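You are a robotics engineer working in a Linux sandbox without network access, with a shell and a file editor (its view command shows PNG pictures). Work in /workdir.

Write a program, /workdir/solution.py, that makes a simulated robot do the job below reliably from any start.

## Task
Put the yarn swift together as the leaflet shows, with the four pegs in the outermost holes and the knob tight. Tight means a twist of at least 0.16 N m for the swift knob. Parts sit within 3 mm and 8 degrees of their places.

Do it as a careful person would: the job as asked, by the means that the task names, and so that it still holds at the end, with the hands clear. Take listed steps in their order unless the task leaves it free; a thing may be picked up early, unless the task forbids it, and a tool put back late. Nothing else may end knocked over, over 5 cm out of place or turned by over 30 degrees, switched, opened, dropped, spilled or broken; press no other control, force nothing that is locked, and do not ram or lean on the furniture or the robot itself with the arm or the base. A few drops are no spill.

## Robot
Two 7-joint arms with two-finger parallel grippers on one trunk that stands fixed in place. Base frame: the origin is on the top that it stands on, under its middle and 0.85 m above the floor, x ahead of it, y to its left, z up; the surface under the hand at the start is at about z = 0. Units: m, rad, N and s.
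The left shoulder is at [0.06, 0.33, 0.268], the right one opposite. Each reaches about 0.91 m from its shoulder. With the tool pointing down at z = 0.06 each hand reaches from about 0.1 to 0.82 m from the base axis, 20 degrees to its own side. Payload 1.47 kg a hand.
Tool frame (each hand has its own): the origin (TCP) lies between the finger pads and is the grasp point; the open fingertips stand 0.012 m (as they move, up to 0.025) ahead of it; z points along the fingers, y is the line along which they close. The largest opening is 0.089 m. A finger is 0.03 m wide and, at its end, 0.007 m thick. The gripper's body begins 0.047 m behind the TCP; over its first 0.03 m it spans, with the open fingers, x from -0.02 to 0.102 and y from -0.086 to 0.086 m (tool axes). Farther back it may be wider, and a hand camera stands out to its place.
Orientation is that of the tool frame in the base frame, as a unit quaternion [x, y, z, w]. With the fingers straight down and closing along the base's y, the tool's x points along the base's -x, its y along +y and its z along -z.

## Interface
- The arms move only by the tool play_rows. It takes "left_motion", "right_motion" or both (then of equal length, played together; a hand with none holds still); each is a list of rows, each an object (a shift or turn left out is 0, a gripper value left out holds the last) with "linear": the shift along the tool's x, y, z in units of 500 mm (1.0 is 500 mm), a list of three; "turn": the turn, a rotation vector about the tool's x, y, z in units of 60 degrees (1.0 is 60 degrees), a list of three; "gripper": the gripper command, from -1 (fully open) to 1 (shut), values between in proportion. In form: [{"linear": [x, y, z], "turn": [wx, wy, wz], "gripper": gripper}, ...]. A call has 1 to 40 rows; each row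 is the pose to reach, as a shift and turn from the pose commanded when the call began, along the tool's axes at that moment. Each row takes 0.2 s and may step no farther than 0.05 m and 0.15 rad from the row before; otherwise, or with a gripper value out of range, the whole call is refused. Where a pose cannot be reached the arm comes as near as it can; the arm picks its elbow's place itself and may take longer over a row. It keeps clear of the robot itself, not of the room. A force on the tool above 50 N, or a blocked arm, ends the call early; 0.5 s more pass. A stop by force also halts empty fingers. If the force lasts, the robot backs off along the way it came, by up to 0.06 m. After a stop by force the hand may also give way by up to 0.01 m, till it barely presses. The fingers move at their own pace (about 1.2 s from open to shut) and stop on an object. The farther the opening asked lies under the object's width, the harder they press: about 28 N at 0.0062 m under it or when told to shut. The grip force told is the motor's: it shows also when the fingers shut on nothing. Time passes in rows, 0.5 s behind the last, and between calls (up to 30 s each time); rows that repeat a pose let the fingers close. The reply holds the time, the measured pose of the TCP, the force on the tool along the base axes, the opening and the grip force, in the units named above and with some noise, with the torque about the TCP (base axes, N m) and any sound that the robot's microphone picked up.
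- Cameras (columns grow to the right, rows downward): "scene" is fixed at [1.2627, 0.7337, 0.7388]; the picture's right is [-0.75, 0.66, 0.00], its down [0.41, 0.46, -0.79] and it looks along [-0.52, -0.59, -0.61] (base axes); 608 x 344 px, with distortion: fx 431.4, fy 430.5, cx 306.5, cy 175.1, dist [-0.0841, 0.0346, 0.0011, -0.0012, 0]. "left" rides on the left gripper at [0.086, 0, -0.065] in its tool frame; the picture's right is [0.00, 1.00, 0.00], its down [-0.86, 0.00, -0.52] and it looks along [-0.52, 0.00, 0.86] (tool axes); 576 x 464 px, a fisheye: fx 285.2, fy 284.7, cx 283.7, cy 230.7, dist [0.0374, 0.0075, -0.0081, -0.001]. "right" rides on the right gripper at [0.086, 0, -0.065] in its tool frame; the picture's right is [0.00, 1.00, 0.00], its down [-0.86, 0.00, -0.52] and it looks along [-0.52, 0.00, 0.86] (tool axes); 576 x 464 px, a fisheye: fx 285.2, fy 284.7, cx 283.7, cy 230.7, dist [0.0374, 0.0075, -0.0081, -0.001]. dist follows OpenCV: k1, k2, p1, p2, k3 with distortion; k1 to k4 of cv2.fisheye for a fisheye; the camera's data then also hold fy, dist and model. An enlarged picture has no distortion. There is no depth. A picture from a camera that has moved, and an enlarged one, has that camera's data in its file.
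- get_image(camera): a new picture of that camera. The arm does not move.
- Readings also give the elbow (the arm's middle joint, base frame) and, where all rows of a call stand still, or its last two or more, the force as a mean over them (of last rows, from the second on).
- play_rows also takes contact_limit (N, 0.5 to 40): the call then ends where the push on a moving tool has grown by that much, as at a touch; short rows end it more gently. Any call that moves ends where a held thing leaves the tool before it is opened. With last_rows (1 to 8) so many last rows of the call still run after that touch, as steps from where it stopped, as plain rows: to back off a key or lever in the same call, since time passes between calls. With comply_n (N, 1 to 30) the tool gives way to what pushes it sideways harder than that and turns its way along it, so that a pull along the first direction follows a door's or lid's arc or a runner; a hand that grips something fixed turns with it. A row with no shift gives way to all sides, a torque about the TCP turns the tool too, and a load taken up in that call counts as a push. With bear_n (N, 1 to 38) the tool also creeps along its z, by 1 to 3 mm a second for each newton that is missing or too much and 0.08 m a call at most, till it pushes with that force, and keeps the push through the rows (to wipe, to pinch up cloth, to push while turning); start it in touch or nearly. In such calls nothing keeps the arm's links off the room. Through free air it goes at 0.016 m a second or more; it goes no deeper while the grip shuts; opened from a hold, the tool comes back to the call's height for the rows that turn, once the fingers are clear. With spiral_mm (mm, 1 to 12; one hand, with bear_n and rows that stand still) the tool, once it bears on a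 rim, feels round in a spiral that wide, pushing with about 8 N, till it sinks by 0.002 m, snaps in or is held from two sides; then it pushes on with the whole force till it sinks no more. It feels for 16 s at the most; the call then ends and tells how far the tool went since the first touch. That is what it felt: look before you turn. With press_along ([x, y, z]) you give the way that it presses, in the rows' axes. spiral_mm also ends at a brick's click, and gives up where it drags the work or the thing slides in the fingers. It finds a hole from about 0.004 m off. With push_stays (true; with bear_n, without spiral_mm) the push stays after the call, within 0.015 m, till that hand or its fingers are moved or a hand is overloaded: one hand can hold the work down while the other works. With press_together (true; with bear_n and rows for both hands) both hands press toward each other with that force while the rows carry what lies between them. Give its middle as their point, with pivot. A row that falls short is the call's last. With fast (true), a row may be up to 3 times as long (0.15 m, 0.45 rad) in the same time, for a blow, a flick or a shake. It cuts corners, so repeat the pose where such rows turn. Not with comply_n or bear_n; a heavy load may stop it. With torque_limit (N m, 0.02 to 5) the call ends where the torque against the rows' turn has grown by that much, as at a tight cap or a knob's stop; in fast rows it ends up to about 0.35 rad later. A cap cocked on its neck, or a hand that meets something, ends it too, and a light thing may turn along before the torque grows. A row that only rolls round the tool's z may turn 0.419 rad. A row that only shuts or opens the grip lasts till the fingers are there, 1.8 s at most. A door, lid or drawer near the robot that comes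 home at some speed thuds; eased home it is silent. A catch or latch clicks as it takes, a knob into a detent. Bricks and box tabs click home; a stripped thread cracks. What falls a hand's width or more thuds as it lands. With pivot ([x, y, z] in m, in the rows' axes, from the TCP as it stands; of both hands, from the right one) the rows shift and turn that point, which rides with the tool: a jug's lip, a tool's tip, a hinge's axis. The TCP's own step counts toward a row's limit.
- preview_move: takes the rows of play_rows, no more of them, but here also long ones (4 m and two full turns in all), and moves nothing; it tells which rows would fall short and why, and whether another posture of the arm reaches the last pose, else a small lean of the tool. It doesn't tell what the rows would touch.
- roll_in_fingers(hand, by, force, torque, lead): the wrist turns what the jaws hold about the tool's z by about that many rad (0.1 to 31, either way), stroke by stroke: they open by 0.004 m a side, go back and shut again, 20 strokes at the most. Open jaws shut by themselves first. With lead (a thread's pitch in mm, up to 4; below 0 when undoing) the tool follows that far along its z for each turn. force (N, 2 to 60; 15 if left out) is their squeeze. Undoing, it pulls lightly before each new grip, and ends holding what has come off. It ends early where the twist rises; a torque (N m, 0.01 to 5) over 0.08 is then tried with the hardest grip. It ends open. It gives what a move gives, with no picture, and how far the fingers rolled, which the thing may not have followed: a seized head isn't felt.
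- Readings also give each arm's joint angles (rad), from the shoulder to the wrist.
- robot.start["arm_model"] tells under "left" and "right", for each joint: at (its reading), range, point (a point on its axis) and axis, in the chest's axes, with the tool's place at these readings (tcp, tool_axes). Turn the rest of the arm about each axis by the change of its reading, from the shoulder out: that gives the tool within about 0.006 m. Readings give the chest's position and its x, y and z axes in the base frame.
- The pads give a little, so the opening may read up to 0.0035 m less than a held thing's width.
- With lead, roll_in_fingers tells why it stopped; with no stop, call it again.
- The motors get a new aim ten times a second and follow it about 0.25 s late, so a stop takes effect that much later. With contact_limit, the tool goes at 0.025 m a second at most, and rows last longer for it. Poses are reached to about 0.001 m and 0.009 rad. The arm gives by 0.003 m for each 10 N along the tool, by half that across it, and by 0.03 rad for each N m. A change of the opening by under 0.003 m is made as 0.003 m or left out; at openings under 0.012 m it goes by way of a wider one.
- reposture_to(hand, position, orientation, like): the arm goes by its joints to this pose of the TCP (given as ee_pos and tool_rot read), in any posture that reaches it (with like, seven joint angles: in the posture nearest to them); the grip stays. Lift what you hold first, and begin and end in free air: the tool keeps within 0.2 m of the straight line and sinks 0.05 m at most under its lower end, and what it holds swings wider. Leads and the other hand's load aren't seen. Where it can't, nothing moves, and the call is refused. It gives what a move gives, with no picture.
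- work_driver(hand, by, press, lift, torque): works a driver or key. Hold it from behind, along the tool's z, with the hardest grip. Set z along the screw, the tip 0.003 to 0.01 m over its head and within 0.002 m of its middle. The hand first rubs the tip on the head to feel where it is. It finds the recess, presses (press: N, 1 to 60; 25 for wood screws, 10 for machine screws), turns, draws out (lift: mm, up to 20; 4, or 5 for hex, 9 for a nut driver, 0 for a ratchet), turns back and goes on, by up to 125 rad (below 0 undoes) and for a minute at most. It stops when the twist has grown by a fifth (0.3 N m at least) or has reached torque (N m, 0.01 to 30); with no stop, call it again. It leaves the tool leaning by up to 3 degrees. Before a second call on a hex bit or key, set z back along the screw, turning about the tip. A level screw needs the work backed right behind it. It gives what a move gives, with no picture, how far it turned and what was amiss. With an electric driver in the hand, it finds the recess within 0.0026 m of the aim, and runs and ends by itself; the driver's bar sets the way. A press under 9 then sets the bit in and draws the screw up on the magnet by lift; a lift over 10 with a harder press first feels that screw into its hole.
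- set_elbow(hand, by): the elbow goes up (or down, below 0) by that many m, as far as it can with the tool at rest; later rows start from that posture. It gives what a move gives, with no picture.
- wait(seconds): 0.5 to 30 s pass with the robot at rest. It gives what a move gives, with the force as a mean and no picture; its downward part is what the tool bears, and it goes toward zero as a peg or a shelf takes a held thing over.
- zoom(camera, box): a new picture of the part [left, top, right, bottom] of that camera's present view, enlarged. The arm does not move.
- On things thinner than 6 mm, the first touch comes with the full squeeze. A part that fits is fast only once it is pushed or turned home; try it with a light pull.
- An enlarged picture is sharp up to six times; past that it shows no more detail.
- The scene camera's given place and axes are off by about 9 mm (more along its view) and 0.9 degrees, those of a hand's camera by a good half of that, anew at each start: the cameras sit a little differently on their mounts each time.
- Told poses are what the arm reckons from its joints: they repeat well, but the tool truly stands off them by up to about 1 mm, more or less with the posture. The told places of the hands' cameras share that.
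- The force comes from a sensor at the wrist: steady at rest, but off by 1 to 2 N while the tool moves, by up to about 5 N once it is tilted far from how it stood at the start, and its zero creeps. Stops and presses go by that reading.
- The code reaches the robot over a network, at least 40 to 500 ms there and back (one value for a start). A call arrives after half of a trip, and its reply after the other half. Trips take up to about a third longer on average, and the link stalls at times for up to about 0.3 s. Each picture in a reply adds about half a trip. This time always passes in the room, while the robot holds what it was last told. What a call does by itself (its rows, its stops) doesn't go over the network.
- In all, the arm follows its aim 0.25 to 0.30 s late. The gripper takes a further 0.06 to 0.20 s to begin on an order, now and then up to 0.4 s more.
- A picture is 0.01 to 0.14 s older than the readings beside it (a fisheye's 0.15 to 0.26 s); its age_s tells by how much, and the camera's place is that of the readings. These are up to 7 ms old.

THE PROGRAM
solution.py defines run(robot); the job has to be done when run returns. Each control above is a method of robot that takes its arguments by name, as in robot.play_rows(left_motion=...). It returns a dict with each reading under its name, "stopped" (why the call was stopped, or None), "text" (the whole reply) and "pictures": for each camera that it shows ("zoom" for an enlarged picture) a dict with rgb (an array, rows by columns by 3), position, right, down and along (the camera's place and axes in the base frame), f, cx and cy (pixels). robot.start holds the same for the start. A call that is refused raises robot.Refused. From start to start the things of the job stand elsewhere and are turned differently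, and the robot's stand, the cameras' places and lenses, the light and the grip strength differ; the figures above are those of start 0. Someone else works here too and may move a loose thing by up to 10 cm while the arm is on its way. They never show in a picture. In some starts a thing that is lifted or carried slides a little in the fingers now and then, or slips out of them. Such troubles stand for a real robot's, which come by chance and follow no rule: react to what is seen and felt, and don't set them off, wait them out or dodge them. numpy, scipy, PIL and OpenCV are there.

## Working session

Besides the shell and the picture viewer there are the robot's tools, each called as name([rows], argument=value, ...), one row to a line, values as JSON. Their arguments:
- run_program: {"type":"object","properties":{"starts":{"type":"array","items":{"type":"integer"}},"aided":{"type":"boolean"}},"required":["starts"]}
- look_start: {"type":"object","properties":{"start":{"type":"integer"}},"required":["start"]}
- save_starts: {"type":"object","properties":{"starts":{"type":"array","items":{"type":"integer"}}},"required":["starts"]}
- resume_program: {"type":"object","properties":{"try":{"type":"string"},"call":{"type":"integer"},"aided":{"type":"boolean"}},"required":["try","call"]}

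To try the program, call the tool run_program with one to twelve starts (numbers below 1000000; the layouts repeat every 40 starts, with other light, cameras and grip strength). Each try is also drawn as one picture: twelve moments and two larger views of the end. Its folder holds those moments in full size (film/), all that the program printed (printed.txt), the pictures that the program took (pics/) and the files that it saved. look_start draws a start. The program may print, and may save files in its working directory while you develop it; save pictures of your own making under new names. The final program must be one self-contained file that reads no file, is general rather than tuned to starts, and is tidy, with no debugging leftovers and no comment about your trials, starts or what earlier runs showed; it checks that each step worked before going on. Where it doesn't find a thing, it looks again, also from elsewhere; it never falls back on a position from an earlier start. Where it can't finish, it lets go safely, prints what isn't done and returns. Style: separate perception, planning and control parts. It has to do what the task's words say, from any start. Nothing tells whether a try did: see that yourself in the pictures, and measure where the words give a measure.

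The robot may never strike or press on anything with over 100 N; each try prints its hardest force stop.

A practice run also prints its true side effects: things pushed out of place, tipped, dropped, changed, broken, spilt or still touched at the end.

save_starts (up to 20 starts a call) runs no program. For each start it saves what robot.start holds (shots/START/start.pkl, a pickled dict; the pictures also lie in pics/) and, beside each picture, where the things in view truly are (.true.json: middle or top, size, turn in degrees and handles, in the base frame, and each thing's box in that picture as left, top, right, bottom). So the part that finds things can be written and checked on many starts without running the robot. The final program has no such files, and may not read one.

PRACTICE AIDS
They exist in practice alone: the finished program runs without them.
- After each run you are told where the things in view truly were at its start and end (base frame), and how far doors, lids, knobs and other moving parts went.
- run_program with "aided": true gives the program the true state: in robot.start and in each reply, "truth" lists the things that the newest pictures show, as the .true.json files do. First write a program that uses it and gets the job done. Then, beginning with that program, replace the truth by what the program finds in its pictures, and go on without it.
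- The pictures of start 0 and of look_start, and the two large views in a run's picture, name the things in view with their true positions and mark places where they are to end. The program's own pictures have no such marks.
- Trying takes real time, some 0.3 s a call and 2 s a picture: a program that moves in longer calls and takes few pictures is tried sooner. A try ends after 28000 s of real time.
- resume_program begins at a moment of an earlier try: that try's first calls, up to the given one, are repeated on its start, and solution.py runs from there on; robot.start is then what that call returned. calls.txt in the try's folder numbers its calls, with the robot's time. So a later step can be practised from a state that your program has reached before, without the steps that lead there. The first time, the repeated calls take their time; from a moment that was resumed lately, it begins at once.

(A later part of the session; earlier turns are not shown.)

```bash
cd /workdir && cat src/a_base.py src/b_kit.py
```

```text
"""Puts the yarn swift together: washer, both arms, washer, knob, then the four pegs.

The file has four parts: the kit's dimensions, perception (pictures to poses), planning (poses to
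arm postures) and control (postures to robot calls, and the job itself).
Poses are 4 x 4 matrices in the base frame; units are m, rad and N.
"""
import itertools
from dataclasses import dataclass, field

import cv2
import numpy as np
from scipy.spatial.transform import Rotation

# ======================================================================================
# Geometry
# ======================================================================================

X, Y, Z = AXES = np.eye(3)


def dot(a, b):
    return np.sum(a * b, axis=-1)


def length(v):
    return np.linalg.norm(v, axis=-1)


def unit(v):
    v = np.asarray(v, float)
    return v / np.maximum(length(v), 1e-12)[..., None]


def level(v):
    """The horizontal part of a vector."""
    return np.asarray(v) * [1.0, 1.0, 0.0]


def bearing(v):
    return np.arctan2(v[..., 1], v[..., 0])


def heading(angle):
    """The horizontal unit vector with this bearing."""
    return np.stack([np.cos(angle), np.sin(angle), np.zeros_like(angle)], -1)


def wrap(angle, period=2 * np.pi):
    return (angle + period / 2) % period - period / 2


def angle_between(a, b):
    return np.arccos(np.clip(dot(unit(a), unit(b)), -1, 1))


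def angle_about(axis, a, b):
    """The turn about the axis that takes a nearest to b."""
    return np.arctan2(dot(axis, np.cross(a, b)), dot(a, b) - dot(a, axis) * dot(b, axis))


def spin(axis, angle=1.0):
    """Rotation matrices about the axes, by the angles times the axes' lengths."""
    turn = (length(axis) * np.asarray(angle, float))[..., None, None]
    cross = np.cross(AXES, unit(axis)[..., None, :])
    return AXES + np.sin(turn) * cross + (1 - np.cos(turn)) * (cross @ cross)


def swing(a, b):
    """The least rotation that takes direction a to direction b."""
    return spin(unit(np.cross(a, b)), angle_between(a, b))


def rotate(R, v):
    return np.einsum('...ij,...j->...i', R, v)


def pose(position=(0, 0, 0), R=AXES):
    position, R = np.asarray(position, float), np.asarray(R, float)
    T = np.zeros(np.broadcast_shapes(position.shape[:-1], R.shape[:-2]) + (4, 4))
    T[..., :3, :3], T[..., :3, 3], T[..., 3, 3] = R, position, 1.0
    return T


def origin(T):
    return T[..., :3, 3]


def axes(T):
    return T[..., :3, :3]


def axis(T, index):
    return T[..., :3, index]


def inverse(T):
    back = axes(T).swapaxes(-1, -2)
    return pose(-rotate(back, origin(T)), back)


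def place(T, points):
    """Points (n, 3) of a frame, seen from outside it; a stack of poses gives a stack of them."""
    return points @ axes(T).swapaxes(-1, -2) + origin(T)[..., None, :]


def shifted(T, offset):
    return pose(origin(T) + offset, axes(T))


def nudged(T, change, along=AXES):
    """T shifted by change[:3] and turned about its origin by change[3:], along the given axes."""
    return pose(origin(T) + change[..., :3] @ along.T, spin(change[..., 3:] @ along.T) @ axes(T))


def ring(radius, height, count=48):
    return radius * heading(np.arange(count) * 2 * np.pi / count) + height * Z


def corners(low, high):
    return np.array(list(itertools.product(*zip(low, high))), float)


def lattice(*values):
    """All combinations of the values, one to a row."""
    return np.stack(np.meshgrid(*values, indexing='ij'), -1).reshape(-1, len(values))


# ======================================================================================
# The kit and the gripper: dimensions and shapes
# ======================================================================================

BOARD_SIZE = np.array([0.66, 0.25, 0.009])
RACK_HEIGHT, RACK_WIDTH, RACK_OVERHANG = 0.022, 0.04, 0.025
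HUB_TOP, SPINDLE_TOP = 0.045, 0.098             # above the foot's sole
WASHER_HEIGHT, ARM_HEIGHT, KNOB_HEIGHT = 0.010, 0.020, 0.023
HOLES = np.array([0.110, 0.145, 0.180])         # from an arm's middle, on both sides
PEG_LENGTH, TENON = 0.113, 0.017
KNOB_SEAT = 0.0045                              # how far the knob sinks on the spindle before the thread
THREAD_LEAD = 1.25                              # mm

FULL_OPENING = 0.0889
PAD_HALF_WIDTH, PAD_INSET, PAD_LENGTH = 0.014, 0.002, 0.037

# Weights on log red, green and blue under which a material stands out from its surroundings.
WHITE, BROWN, WOOD = (1.0, -2.0, 2.0), (3.0, -5.3, 2.0), (0.5, 1.5, -1.0)
BLACK, TEAL = (-0.3, -0.4, -0.3), (-2.0, 2.0, 0.0)


def mm(*values):
    return np.array(values[0] if len(values) == 1 else values, float) / 1000


def lathe(*profile, count=48):
    """A convex body of revolution from (radius, height) pairs in mm."""
    return np.concatenate([ring(*mm(pair), count) for pair in profile])


def straight_edge(a, b, outward, face=(0, 0, 0), count=8):
    """Rows of point, tangent, direction out of the material, and normal of the face that shows the edge."""
    points = a + (b - a) * (np.arange(count)[:, None] + 0.5) / count
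    return np.stack(np.broadcast_arrays(points, unit(b - a), np.array(outward, float), np.array(face, float)), 1)


def hole_edge(centre, radius, face, count=20):
    spokes = ring(1.0, 0.0, count)
    return np.stack(np.broadcast_arrays(centre + radius * spokes, np.cross(Z, spokes), -spokes, face), 1)


@dataclass(eq=False)
class Shape:
    """How a thing looks: its tone, groups of convex bodies that each give one outline, and fixed edges."""
    tone: tuple
    bodies: list = field(default_factory=list)
    edges: np.ndarray = field(default_factory=lambda: np.zeros((0, 4, 3)))


@dataclass(eq=False)
class Solid:
    """A box, or a cylinder about its z, that takes up room."""
    pose: np.ndarray
    half: np.ndarray
    round: bool = False

    def distance(self, points, margin=0.0):
        """Signed distance to the points, with the solid widened (not heightened) by the margin."""
        x, y, z = np.moveaxis(np.abs((points - origin(self.pose)) @ axes(self.pose)), -1, 0)
        x, y = (np.hypot(x, y), -1.0) if self.round else (x, y)
        x, y, z = x - self.half[0] - margin, y - self.half[1] - margin, z - self.half[2]
        outside = np.sqrt(np.maximum(x, 0) ** 2 + np.maximum(y, 0) ** 2 + np.maximum(z, 0) ** 2)
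        return outside + np.minimum(np.maximum(np.maximum(x, y), z), 0)

    def hull(self):
        if self.round:
            return place(self.pose, np.concatenate([ring(self.half[0], s * self.half[2], 16) for s in (1, -1)]))
        along = np.linspace(-1, 1, 21)
        return place(self.pose, lattice(along, [-1, 1], [-1, 1]) * self.half)


def cylinder(radius, bottom, top):
    return Solid(pose(mm(0, 0, (bottom + top) / 2)), mm(radius, radius, (top - bottom) / 2), True)


@dataclass(eq=False)
class Kind:
    """A kind of part. Its frame has z up as the part sits in the finished swift."""
    name: str
    shape: Shape
    solids: list
    probes: np.ndarray              # pairs of points, one on the part and one beside it
    height: float
    width: float = 0.0              # between the pads
    grip_span: tuple = (0, 0)       # the heights between which the pads can hold it
    leans: tuple = (0,)             # degrees by which the tool may lean from its axis
    sides: int = 0                  # turns about z that leave it unchanged; 0 for any


def spokes(inner, outer, count=12):
    return np.stack([lathe(inner, count=count), lathe(outer, count=count)], 1)


def arm_kind(name, notch):
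    """An arm with its notch up (1) or down (-1)."""
    edges, probes = [], []
    for face in (1, -1):
        z, gap = 10 * face, 18 * (face == notch)
        edges.append(hole_edge(mm(0, 0, 0 if gap else z), 0.0046, face * Z))
        for end in (1, -1):
            edges += [hole_edge(end * r * X + mm(0, 0, z), 0.0053, face * Z) for r in HOLES]
            edges += [straight_edge(mm(end * gap, y, z), mm(end * 200, y, z), y * Y / 15, face * Z, 30) for y in (15, -15)]
            edges.append(straight_edge(mm(end * 200, -15, z), mm(end * 200, 15, z), end * X, face * Z, 6))
    for x in np.concatenate([HOLES, -HOLES]):
        probes.append(spokes((10, 10), (0, 10), 4) + x * X)
    return Kind(name, Shape(WOOD, edges=np.concatenate(edges)), [Solid(pose(), mm(200, 15, 10))], np.concatenate(probes),
                ARM_HEIGHT, 0.030, (-0.007, 0.0) if notch > 0 else (0.001, 0.010), (0, -8, 8, -15, 15), sides=2)


FOOT = Kind('foot', Shape(BROWN, [[lathe((57.6, 0), (57.6, 13.5), count=64)],
                                  [lathe((24, 18.3), (19, 26.3)), lathe((19, 26.3), (19, 44.5), (18.5, 45))]]),
            [cylinder(58, 0, 17), cylinder(22, 0, 45), cylinder(4, 0, 98)],
            np.concatenate([spokes((50, 14), (68, 5)), spokes((14, 35), (42, 16), 6)]), 0.0)
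WASHER = Kind('washer', Shape(WHITE, [[lathe((16.6, -5), (16.97, -4.6), (16.97, 4.6), (16.6, 5))]],
                              np.concatenate([hole_edge(mm(0, 0, 5 * s), 0.00462, s * Z) for s in (1, -1)])),
              [cylinder(17, -5, 5)], spokes((11, 5), (24, 0)), WASHER_HEIGHT, 0.034, (-0.004, 0.005), (0, -8, 8, -15, 15))
KNOB = Kind('knob', Shape(BROWN, [[lathe((16.95, -4.5), (16.9, 7.4), (16.25, 8.3), (2, 11.3), count=12)]]),
            [cylinder(17, -11.5, 11.5)], spokes((10, 5), (24, 0)), KNOB_HEIGHT, 0.033, (-0.008, 0.008),
            (0, -12, 12, -25, 25, -40, 40), sides=12)
PEG = Kind('peg', Shape(BROWN, [[lathe((8.45, -39.5), (8.45, 49), (7.2, 52), (3.1, 56.5)),
                                 lathe((5, -39.5), (5, -55.3), (3.8, -56.5))]]),
           [cylinder(8.5, -56.5, 56.5)], np.concatenate([spokes((2, z), (15, z), 4) for z in (5, 45, -30, 25, -12)]),
           PEG_LENGTH, 0.017, (0.018, 0.049), (0, -12, 12, -24, 24, -35, 35, -46, 46))
LOWER_ARM, UPPER_ARM = arm_kind('arm with the notch up', 1), arm_kind('arm with the notch down', -1)
HOLE = Kind('hole', Shape(WOOD), [], spokes((10, 0), (0, 0), 8), 0.0)

FELT = Shape(TEAL, edges=np.concatenate(
    [straight_edge(mm(-326, y, 0), mm(326, y, 0), y * Y / 121, count=40) for y in (121, -121)] +
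    [straight_edge(mm(x, -121, 0), mm(x, 121, 0), x * X / 326, count=24) for x in (326, -326)]))


@dataclass(eq=False)
class Thing:
    kind: Kind
    pose: np.ndarray

    def solids(self):
        return [Solid(self.pose @ s.pose, s.half, s.round) for s in self.kind.solids]


def fingertip(opening):
    """How far the fingertips stand ahead of the TCP."""
    return np.sqrt(0.055 ** 2 - (opening / 2 - 0.009) ** 2) - 0.0303


def finger_spheres(opening):
    """Rows of x, y, z and radius that cover both fingers and their links, in the tool frame."""
    s, tip = 500 * opening, 1000 * fingertip(opening)
    pivot, elbow = np.array([0, s + 11, tip - 46, 9]), np.array([0, 46 + 0.72 * s, -38 - 0.5 * s, 9])
    finger = np.concatenate([
        lattice([-12.5, -6, 0, 6, 12.5], [s + 3.5], tip - np.array([3.5, 11, 19, 28, 38]), [3.5]),
        lattice([-3.5, 3.5], [s + 9.5], tip - np.array([16, 26, 36]), [5]),
        np.linspace(pivot, elbow, 5), np.linspace(elbow, [0, 45, -78, 10], 4)[1:],
        np.linspace(pivot, [0, 20, -62, 15], 4)[1:]])
    return np.concatenate([finger, finger * [1, -1, 1, 1]]) / 1000


PALM_SPHERES = np.concatenate([
    lattice([-12, 4, 21], np.linspace(-44, 44, 7), [-55], [8]), lattice([4], [-30, 0, 30], [-74], [25]),
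    lattice([0], [-22, 22], [-100], [33]), lattice([0], [-14, 14], [-128], [40]), [[0, 5, -165, 48]],
    lattice([-44], [-7, 7], [-96, -110], [15]),
    [[84, 0, -83, 16], [95, 0, -77, 15], [99, 0, -90, 16], [70, 0, -99, 18], [50, 0, -110, 20]]]) / 1000


def gripper_hulls(opening):
    """Convex pieces of the gripper as its own camera sees them, in the tool frame."""
    s, tip = 500 * opening, 1000 * fingertip(opening)
    finger = [corners((-16, s, tip - 41), (16, s + 7, tip)), corners((-9, s + 5, tip - 50), (9, s + 15, tip - 10)),
              np.concatenate([corners((-16, s + 2, tip - 55), (16, s + 22, tip - 37)), corners((-16, 8, -70), (16, 90, -55))])]
    return [mm(piece * [1, side, 1]) for piece in finger for side in (1, -1)] + [mm(corners((-20, -55, -70), (30, 55, -46)))]


def open_finger_shape(side):
    """The silhouette of one fully open finger, which the hand's camera is set by."""
    edges = [((16.26, 51.22, 7.88), (16.34, 51.22, -4.12), Y, 14), ((15.24, 47.2, 10.57), (15.24, 50.6, 10.57), Z, 10),
             ((11.46, 44.31, 10.45), (-10.54, 44.31, 10.3), -Y, 18), ((-14.04, 44.31, 6.68), (-13.84, 44.31, -23.32), -Y, 24),
             ((8.03, 58.31, -1.17), (8.19, 58.31, -25.17), Y, 22), ((-15.36, 47, -27.98), (-15.36, 49.4, -27.98), -X, 8)]
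    return np.concatenate([straight_edge(mm(a), mm(b), outward, count=count) for a, b, outward, count in edges]) * [1, side, 1]


OPEN_FINGERS = Shape(BLACK, edges=np.concatenate([open_finger_shape(side) for side in (1, -1)]))
```

```bash
cd /workdir && cat src/c_fit.py src/d_find.py
```

```text
# ======================================================================================
# Perception: cameras and outline fitting
# ======================================================================================

class View:
    """One picture with its camera's place and lens."""

    def __init__(self, picture, correction=np.eye(4)):
        told = np.array([picture['right'], picture['down'], picture['along']]).T
        self.pose = pose(picture['position'], Rotation.from_matrix(told).as_matrix()) @ correction
        self.focal = np.array([picture['f'], picture.get('fy', picture['f'])])
        self.centre = np.array([picture['cx'], picture['cy']])
        self.model, self.dist = picture.get('model'), picture.get('dist')
        self.rgb = cv2.GaussianBlur(picture['rgb'].astype(np.float32), (0, 0), 0.7)
        self.log = np.log(self.rgb + 8)
        self.clear = np.zeros(self.rgb.shape[:2], np.float32)      # 1 where nothing known is in the way
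        self.clear[3:-3, 3:-3] = 1
        if self.model == 'fisheye':
            rows, columns = np.indices(self.clear.shape)
            self.clear[np.hypot(columns - self.centre[0], rows - self.centre[1]) > 1.02 * self.focal[0]] = 0

    def project(self, points):
        local = (points - origin(self.pose)) @ axes(self.pose)
        flat = local[..., :2] / np.maximum(local[..., 2:], 1e-3)
        r2 = dot(flat, flat)[..., None]
        if self.model == 'fisheye':
            r = np.sqrt(r2) + 1e-9
            flat = flat / r * np.arctan(r) * np.polyval([*self.dist[::-1], 1], np.arctan(r) ** 2)
        elif self.model:
            k1, k2, p1, p2, k3 = self.dist
            r2 = np.minimum(r2, 1.5)
            flat = flat * (np.polyval([k3, k2, k1, 1], r2) + 2 * (flat @ [p2, p1])[..., None]) + r2 * [p2, p1]
        return np.clip(flat * self.focal + self.centre, -9000, 9000)

    def scale(self, point):
        """Pixels to the metre at that point."""
        return self.focal[0] / max((point - origin(self.pose)) @ axis(self.pose, 2), 0.03)

    def hide(self, clouds, margin=3):
        """Marks the pixels behind these convex bodies as unusable."""
        for cloud in clouds:
            cloud = cloud[(cloud - origin(self.pose)) @ axis(self.pose, 2) > 0.004]
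            if len(cloud) > 2:
                hull = cv2.convexHull(self.project(cloud).astype(np.int32))
                cv2.fillConvexPoly(self.clear, hull, 0)
                cv2.polylines(self.clear, [hull], True, 0, 2 * margin)
        return self

    def sees(self, points):
        return sample(self.clear, self.project(points)) > 0.99


def sample(image, pixels):
    """The image's values at an array of (column, row) places; zero outside."""
    flat = pixels.reshape(-1, 2).astype(np.float32)
    padded = np.pad(flat, ((0, 1024 - len(flat) % 1024), (0, 0))).reshape(-1, 1024, 2)
    values = cv2.remap(image, padded, None, cv2.INTER_LINEAR)
    return values.reshape(-1, *image.shape[2:])[:len(flat)].reshape(pixels.shape[:-1] + image.shape[2:])


def quarter_turn(v):
    return np.stack([v[..., 1], -v[..., 0]], -1)


def silhouette(view, T, clouds, count):
    """Points on the outline of a union of convex bodies, and the outward directions in the picture."""
    hulls = []
    for cloud in clouds:
        pixels = view.project(place(T, cloud)).astype(np.float32)
        order = cv2.convexHull(pixels, returnPoints=False)[:, 0]
        hulls.append((cloud[order], pixels[order], length(np.roll(pixels[order], -1, 0) - pixels[order])))
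    step = sum(sides.sum() for *_, sides in hulls) / count + 1e-6
    points, normals = [], []
    for cloud, pixels, sides in hulls:
        ends = np.cumsum(sides)
        run = np.arange(step / 2, ends[-1], step)
        this = np.searchsorted(ends, run)
        following = (this + 1) % len(cloud)
        share = (1 - (ends[this] - run) / sides[this])[:, None]
        spots = pixels[this] + share * (pixels[following] - pixels[this])
        bare = np.ones(len(run), bool)
        for _, other, _ in hulls:
            if other is not pixels:
                outward = unit(quarter_turn(np.roll(other, -1, 0) - other))
                bare &= dot(spots[:, None] - other, outward).max(1) > 1.0
        points.append((cloud[this] + share * (cloud[following] - cloud[this]))[bare])
        normals.append(unit(quarter_turn(pixels[following] - pixels[this]))[bare])
    return np.concatenate(points), np.concatenate(normals)


def outline(view, shape, T):
    """The shape's edges that the view shows at pose T: points in its own frame, normals in the picture."""
    found = [silhouette(view, T, clouds, 90) for clouds in shape.bodies]
    if len(shape.edges):
        eye = origin(inverse(T) @ view.pose)
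        points, tangent, outward, face = shape.edges.swapaxes(0, 1)
        facing = (dot(unit(eye - points), face) > 0.2) | (length(face) == 0)
        spots, ahead, aside = (view.project(place(T, points + 1e-4 * v)) for v in (0, tangent, outward))
        normals = unit(quarter_turn(ahead - spots))
        normals *= np.sign(dot(normals, aside - spots))[:, None]
        found.append((points[facing], normals[facing]))
    points, normals = (np.concatenate(part) for part in zip(*found))
    seen = view.sees(place(T, points))
    return points[seen], normals[seen]


def coarse_fit(views, shape, guess, spread, along):
    """Cross-entropy search for the pose whose outline has the shape's tone inside it."""
    random = np.random.default_rng(0)
    free = spread > 0
    mean, cover = np.zeros(6), np.diag(spread[free] ** 2)
    tones = [view.log @ np.float32(shape.tone) for view in views]
    for blur in np.geomspace(np.clip(0.4 * spread[:3].max(), 0.0008, 0.003), 0.0004, 6):
        changes = np.tile(mean, (500, 1))
        changes[1:, free] += random.multivariate_normal(np.zeros(free.sum()), cover, 499)
        poses = nudged(guess, changes, along)
        scores = [-0.004 * length(changes[:, free] / spread[free]) ** 2]
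        for view, tone in zip(views, tones):
            points, normals = outline(view, shape, poses[0])
            if len(points) > 8:
                sigma = np.clip(blur * view.scale(origin(poses[0])), 0.8, 14)
                soft = cv2.GaussianBlur(tone, (0, 0), sigma)
                keep = np.unique(np.linspace(0, len(points) - 1, 160).astype(int))
                spots, across = view.project(place(poses, points[keep])), 1.3 * sigma * normals[keep]
                step = np.tanh((sample(soft, spots - across) - sample(soft, spots + across)) / 0.3)
                scores.append((step * sample(view.clear, spots + across) * sample(view.clear, spots - across)).mean(1))
        elite = changes[np.argsort(-sum(scores))[:30]]
        mean = elite[:10].mean(0)
        cover = 0.15 * cover + 1.2 * np.atleast_2d(np.cov(elite[:, free].T))
    return nudged(guess, mean, along)


def find_edges(view, shape, spots, normals, reach):
    """Along each normal, the offset of the best colour edge, and how far it can be trusted (0 to 1)."""
    steps = np.arange(-reach - 3, reach + 4)
    line = spots[:, None] + steps[:, None] * normals[:, None]
    colour = sum(sample(view.rgb, line + side * quarter_turn(normals)[:, None]) for side in (-1.2, 0, 1.2)) / 3
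    tone = np.log(colour + 8) @ shape.tone
    slope = length(colour[:, 3:-1] - colour[:, 1:-3])
    drop = tone[:, :-4] - tone[:, 4:]
    before, here, after = slope[:, :-2], slope[:, 1:-1], slope[:, 2:]
    trust = np.tanh(here / 14) * (0.2 + 0.8 * np.tanh(np.maximum(drop[:, 1:-1], 0) / 0.12))
    trust *= (here >= before) & (here >= after)
    best = np.argmax(trust * np.exp(-0.7 * (steps[3:-3] / reach) ** 2), 1)[:, None]
    before, here, after, trust = (np.take_along_axis(v, best, 1)[:, 0] for v in (before, here, after, trust))
    return steps[3:-3][best[:, 0]] + np.clip(0.5 * (after - before) / (2 * here - before - after + 1e-6), -1, 1), trust


@dataclass
class Fit:
    pose: np.ndarray
    support: float          # the share of the visible outline that lies on edges, in the worst view
    error: np.ndarray       # how loosely the edges fix the pose (shift and turn)


def fit(views, shape, guess, spread, along=AXES, search=True):
    """The shape's pose near the guess; spread is the guess's doubt in shift and turn, 0 where it is fixed."""
    spread = np.array(spread, float)
    T = coarse_fit(views, shape, guess, spread, along) if search else guess
    probes = np.diag(spread) * 1e-3
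    for reach in (8, 6, 4, 4, 3, 3, 3):
        offset = np.concatenate([origin(T) - origin(guess), Rotation.from_matrix(axes(T) @ axes(guess).T).as_rotvec()])
        offset = (offset.reshape(2, 3) @ along).ravel() / np.where(spread > 0, spread, np.inf)
        rows, targets, shares = [np.eye(6)], [-offset], []
        for view in views:
            points, normals = outline(view, shape, T)
            if len(points) < 12:
                continue
            spots = view.project(place(T, points))
            gaps, trust = find_edges(view, shape, spots, normals, reach)
            slopes = dot(view.project(place(nudged(T, probes, along), points)) - spots, normals).T * 1e3
            root = np.sqrt(trust / (1 + (gaps / (0.2 * reach)) ** 2) ** 1.5)
            rows.append(slopes * root[:, None])
            targets.append(gaps * root)
            slack = 0.8 + 0.0002 * view.scale(origin(T))
            shares.append(np.mean((np.abs(gaps) < slack) * np.minimum(trust / 0.6, 1)))
        A, b = np.concatenate(rows), np.concatenate(targets)
        doubt = np.linalg.inv(A.T @ A)
        T = nudged(T, doubt @ A.T @ b * spread, along)
    return Fit(T, min(shares, default=0.0), np.sqrt(np.diag(doubt)) * spread)


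# ======================================================================================
# Perception: finding the kit
# ======================================================================================

SEARCH_MARGIN = 0.14        # how far round the board loose parts are looked for
GOOD_SUPPORT = 0.6


@dataclass(eq=False)
class Scene:
    """What is known of the table: the board (its pose is that of its top), the racks and the things."""
    board: np.ndarray
    racks: list = field(default_factory=list)
    things: list = field(default_factory=list)

    def ground(self):
        table = Solid(shifted(self.board, -(BOARD_SIZE[2] + 0.05) * Z), np.array([2.0, 2.0, 0.05]))
        return [table, Solid(shifted(self.board, -BOARD_SIZE[2] / 2 * Z), BOARD_SIZE / 2)]

    def solids(self, without=()):
        """Everything that stands above the ground."""
        return self.racks + [s for thing in self.things if thing not in without for s in thing.solids()]

    def off_board(self, points):
        """How far the points lie outside the board's edge; below zero over it."""
        return Solid(self.board, np.array([*BOARD_SIZE[:2] / 2, 9.0])).distance(points)

    def ground_height(self, points):
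        return self.board[2, 3] - BOARD_SIZE[2] * (self.off_board(points) > 0)

    def top_height(self, points, without=()):
        """The height at which something let down at these points would come to rest."""
        height = self.ground_height(points)
        for solid in self.solids(without):
            if solid.half[0] > 0.012:
                over = solid.distance(level(points) + solid.pose[2, 3] * Z) < 0
                height = np.maximum(height, over * (solid.pose[2, 3] + solid.half[2]))
        return height

    def spots(self, step, margin):
        """A grid of points over the board and round it."""
        reach = BOARD_SIZE[:2] / 2 + margin
        return place(self.board, lattice(np.arange(-reach[0], reach[0], step), np.arange(-reach[1], reach[1], step), [0.0]))


def mount_correction(views, tool):
    """How the camera truly sits against its told place, from pictures of the open fingers; None if unclear."""
    found = fit(views, OPEN_FINGERS, tool, [0.006] * 3 + [0.012] * 3)
    if found.support < 0.7:
        return None
    told = views[0].pose
    return inverse(told) @ tool @ inverse(found.pose) @ told


def find_board(views):
    """The pose of the board, to a few cm, from the patch of felt in any of the pictures; None if there is none."""
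    step, size = 0.01, 241
    grid = lattice(*[(np.arange(size) - size // 2) * step] * 2, [BOARD_SIZE[2]])
    votes, seen = np.zeros(len(grid)), np.full(len(grid), 0.3)
    for view in views:
        red, green, blue = sample(view.log, view.project(grid)).T
        felt = (green - red > 0.03) & (green - red < 0.35) & (green - blue > -0.04) & (green - blue < 0.22) & (green > 4.1)
        weight = view.sees(grid) * (length(grid - origin(view.pose)) < 1.8) * (length(grid) < 1.15)
        votes, seen = votes + felt * weight, seen + weight
    evidence = np.float32(np.sqrt(votes / seen)).reshape(size, size)
    long, wide = np.rint(BOARD_SIZE[:2] / step).astype(int) | 1
    best, board = 0.15, None
    for angle in np.radians(np.arange(0, 180, 3)):
        turned = sample(evidence, (grid @ spin(Z, angle).T)[:, 1::-1] / step + size // 2).reshape(size, size)
        inside, around = cv2.blur(turned, (wide, long)), cv2.blur(turned, (wide + 12, long + 12))
        score = (2 * inside - 1.75 * around).ravel()
        if score.max() > best:
            best, board = score.max(), pose(spin(Z, angle) @ grid[score.argmax()], spin(Z, angle))
    return board


def likeness(kind, views, poses, probes=slice(None)):
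    """From -1 to 1 for each pose: whether the part's tone is there and not beside it, over the views that show it."""
    points = place(poses, kind.probes[probes].reshape(-1, 3))
    total, seen = np.zeros(len(poses)), np.full(len(poses), 0.15)
    for view in views:
        pixels = view.project(points)
        tone, clear = sample(view.log @ np.float32(kind.shape.tone), pixels), sample(view.clear, pixels).mean(1)
        weight = (clear > 0.9) * np.minimum(0.45 / length(origin(poses) - origin(view.pose)), 1) ** 3
        total, seen = total + weight * np.tanh((tone[:, ::2] - tone[:, 1::2]) / 0.25).mean(1), seen + weight
    return total / seen


def likely_poses(kind, views, poses, count, apart):
    """The best few of the poses, no two of them nearer than `apart`."""
    if len(poses) > 3000:
        poses = poses[np.argsort(-likeness(kind, views, poses, slice(0, 12, 3)))[:3000]]
    scores, best = likeness(kind, views, poses), []
    while len(best) < count and scores.max(initial=0) > 0.25:
        best.append(poses[scores.argmax()])
        scores[length(level(origin(poses) - origin(best[-1]))) < apart] = 0
    return best


def resting_spots(scene, without):
    """Points on the ground and on top of things where a loose part could lie."""
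    spots = level(scene.spots(0.005, SEARCH_MARGIN))
    ground, top = scene.ground_height(spots), scene.top_height(spots, without)
    return np.concatenate([spots + ground[:, None] * Z, (spots + top[:, None] * Z)[top > ground]])


def arm_guesses(views, spots):
    """Arm poses that would put two of its holes on two dark dots."""
    dots = np.array([origin(T) for T in likely_poses(HOLE, views, pose(spots + ARM_HEIGHT * Z), 60, 0.015)])
    guesses = [shifted(pose(a - ARM_HEIGHT / 2 * Z, spin(Z, bearing(b - a))), -inner * unit(b - a))
               for a, b in itertools.permutations(dots, 2) for inner, outer in itertools.combinations([*-HOLES[::-1], *HOLES], 2)
               if abs(length(b - a) - (outer - inner)) < 0.006 and abs(a[2] - b[2]) < 0.002]
    return np.reshape(guesses, (-1, 4, 4))


def guesses(kind, views, scene, without=()):
    """Rough poses at which a part of this kind may be, the likeliest first."""
    spots = resting_spots(scene, without)
    if kind in (LOWER_ARM, UPPER_ARM):
        return likely_poses(kind, views, arm_guesses(views, spots), 4, 0.02)
    if kind is not PEG:
        return likely_poses(kind, views, pose(spots + kind.height / 2 * Z), 2 if kind is FOOT else 6, 0.025)
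    over_board = spots[(scene.off_board(spots) < 0) & (spots[:, 2] < scene.board[2, 3] + 0.001)]
    return likely_poses(kind, views, pose(over_board + (RACK_HEIGHT + PEG_LENGTH / 2 - TENON) * Z), 8, 0.02)


def lying_peg_guesses(views, scene, without=()):
    spots = resting_spots(scene, without)[::2] + PEG.width / 2 * Z
    darkest = sum(sample(v.log @ np.float32(BROWN), v.project(spots)) * v.sees(spots) for v in views)
    spots = spots[np.argsort(-darkest / (0.3 + sum(v.sees(spots) for v in views)))[:1500]]
    turns = spin(Z, np.radians(np.arange(0, 360, 10))) @ spin(Y, np.pi / 2)
    return likely_poses(PEG, views, pose(spots[:, None], turns).reshape(-1, 4, 4), 6, 0.03)


def settle_pose(kind, views, guess, doubt=0.004):
    """The best fit near the guess: upright if that explains the outline, else however the part is tipped."""
    tipped = angle_between(axis(guess, 2), Z) > 0.1
    turn = {2: 0.02, 12: 0.2}.get(kind.sides, 0)
    if not tipped:
        upright = pose(origin(guess), swing(axis(guess, 2), Z) @ axes(guess))
        best = fit(views, kind.shape, upright, [doubt, doubt, 0.001, 0, 0, turn])
        if best.support > 0.88 or kind is FOOT:
            return best
    tip = {WASHER: 0.3, KNOB: 0.3, PEG: 0.08}.get(kind, 0.04)
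    starts = [guess]
    if kind in (WASHER, KNOB) and not tipped:
        starts = [pose(origin(guess), spin(heading(a), 0.55) @ axes(guess)) for a in np.arange(5) * 0.4 * np.pi]
    elif kind is PEG and axis(guess, 2)[2] < 0.5:
        starts.append(guess @ pose(-0.008 * Z, spin(X, np.pi)))
    loose = max((fit(views, kind.shape, T, [doubt, doubt, max(doubt, 0.008 * (kind is PEG)), tip, tip, turn], axes(T))
                 for T in starts), key=lambda found: found.support)
    return loose if tipped or loose.support > best.support + 0.08 else best


def find(kind, views, scene, count, without=(), rough=None):
    """Up to `count` fits of parts of this kind that are not among the scene's other things."""
    found = []
    for guess in guesses(kind, views, scene, without) if rough is None else rough:
        taken = [t.pose for t in scene.things if t not in without and t.kind is kind] + [f.pose for f in found]
        inside = [s.distance(origin(guess)) for t in scene.things if t not in without for s in t.solids()]
        if min(inside, default=1) > 0 and all(length(origin(T) - origin(guess)) > 0.015 for T in taken):
            result = settle_pose(kind, views, guess)
            if result.support > GOOD_SUPPORT:
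                found.append(result)
        if sum(f.support > 0.8 for f in found) == count:
            break
    return sorted(found, key=lambda f: -f.support)[:count]


def notch_is_up(views, T):
    """Whether the arm's middle hole shows on the floor of a notch rather than on its top face."""
    trust = []
    for depth in (0.0, ARM_HEIGHT / 2):
        hole = Shape(WOOD, edges=hole_edge((ARM_HEIGHT / 2 - depth) * Z, 0.0046, Z))
        trust.append(sum(fit([view], hole, T, [1e-4, 1e-4, 0, 0, 0, 0], search=False).support for view in views))
    return trust[1] > trust[0]


def racks_under(pegs, board):
    """The racks' solids, from the pegs that stand in them."""
    racks = []
    for a, b in itertools.combinations_with_replacement([origin(peg.pose) for peg in pegs], 2):
        if length(a - b) < 0.1:
            middle = level(a + b) / 2 + (board[2, 3] + RACK_HEIGHT / 2) * Z
            half = np.array([length(a - b) + 2 * RACK_OVERHANG, RACK_WIDTH, RACK_HEIGHT]) / 2
            racks.append((Solid(pose(middle, axes(board)), half), length(a - b)))
    pairs = [rack for rack, span in racks if span > 0]
    return pairs + [rack for rack, span in racks if span == 0 and all(p.distance(origin(rack.pose)) > 0 for p in pairs)]
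```

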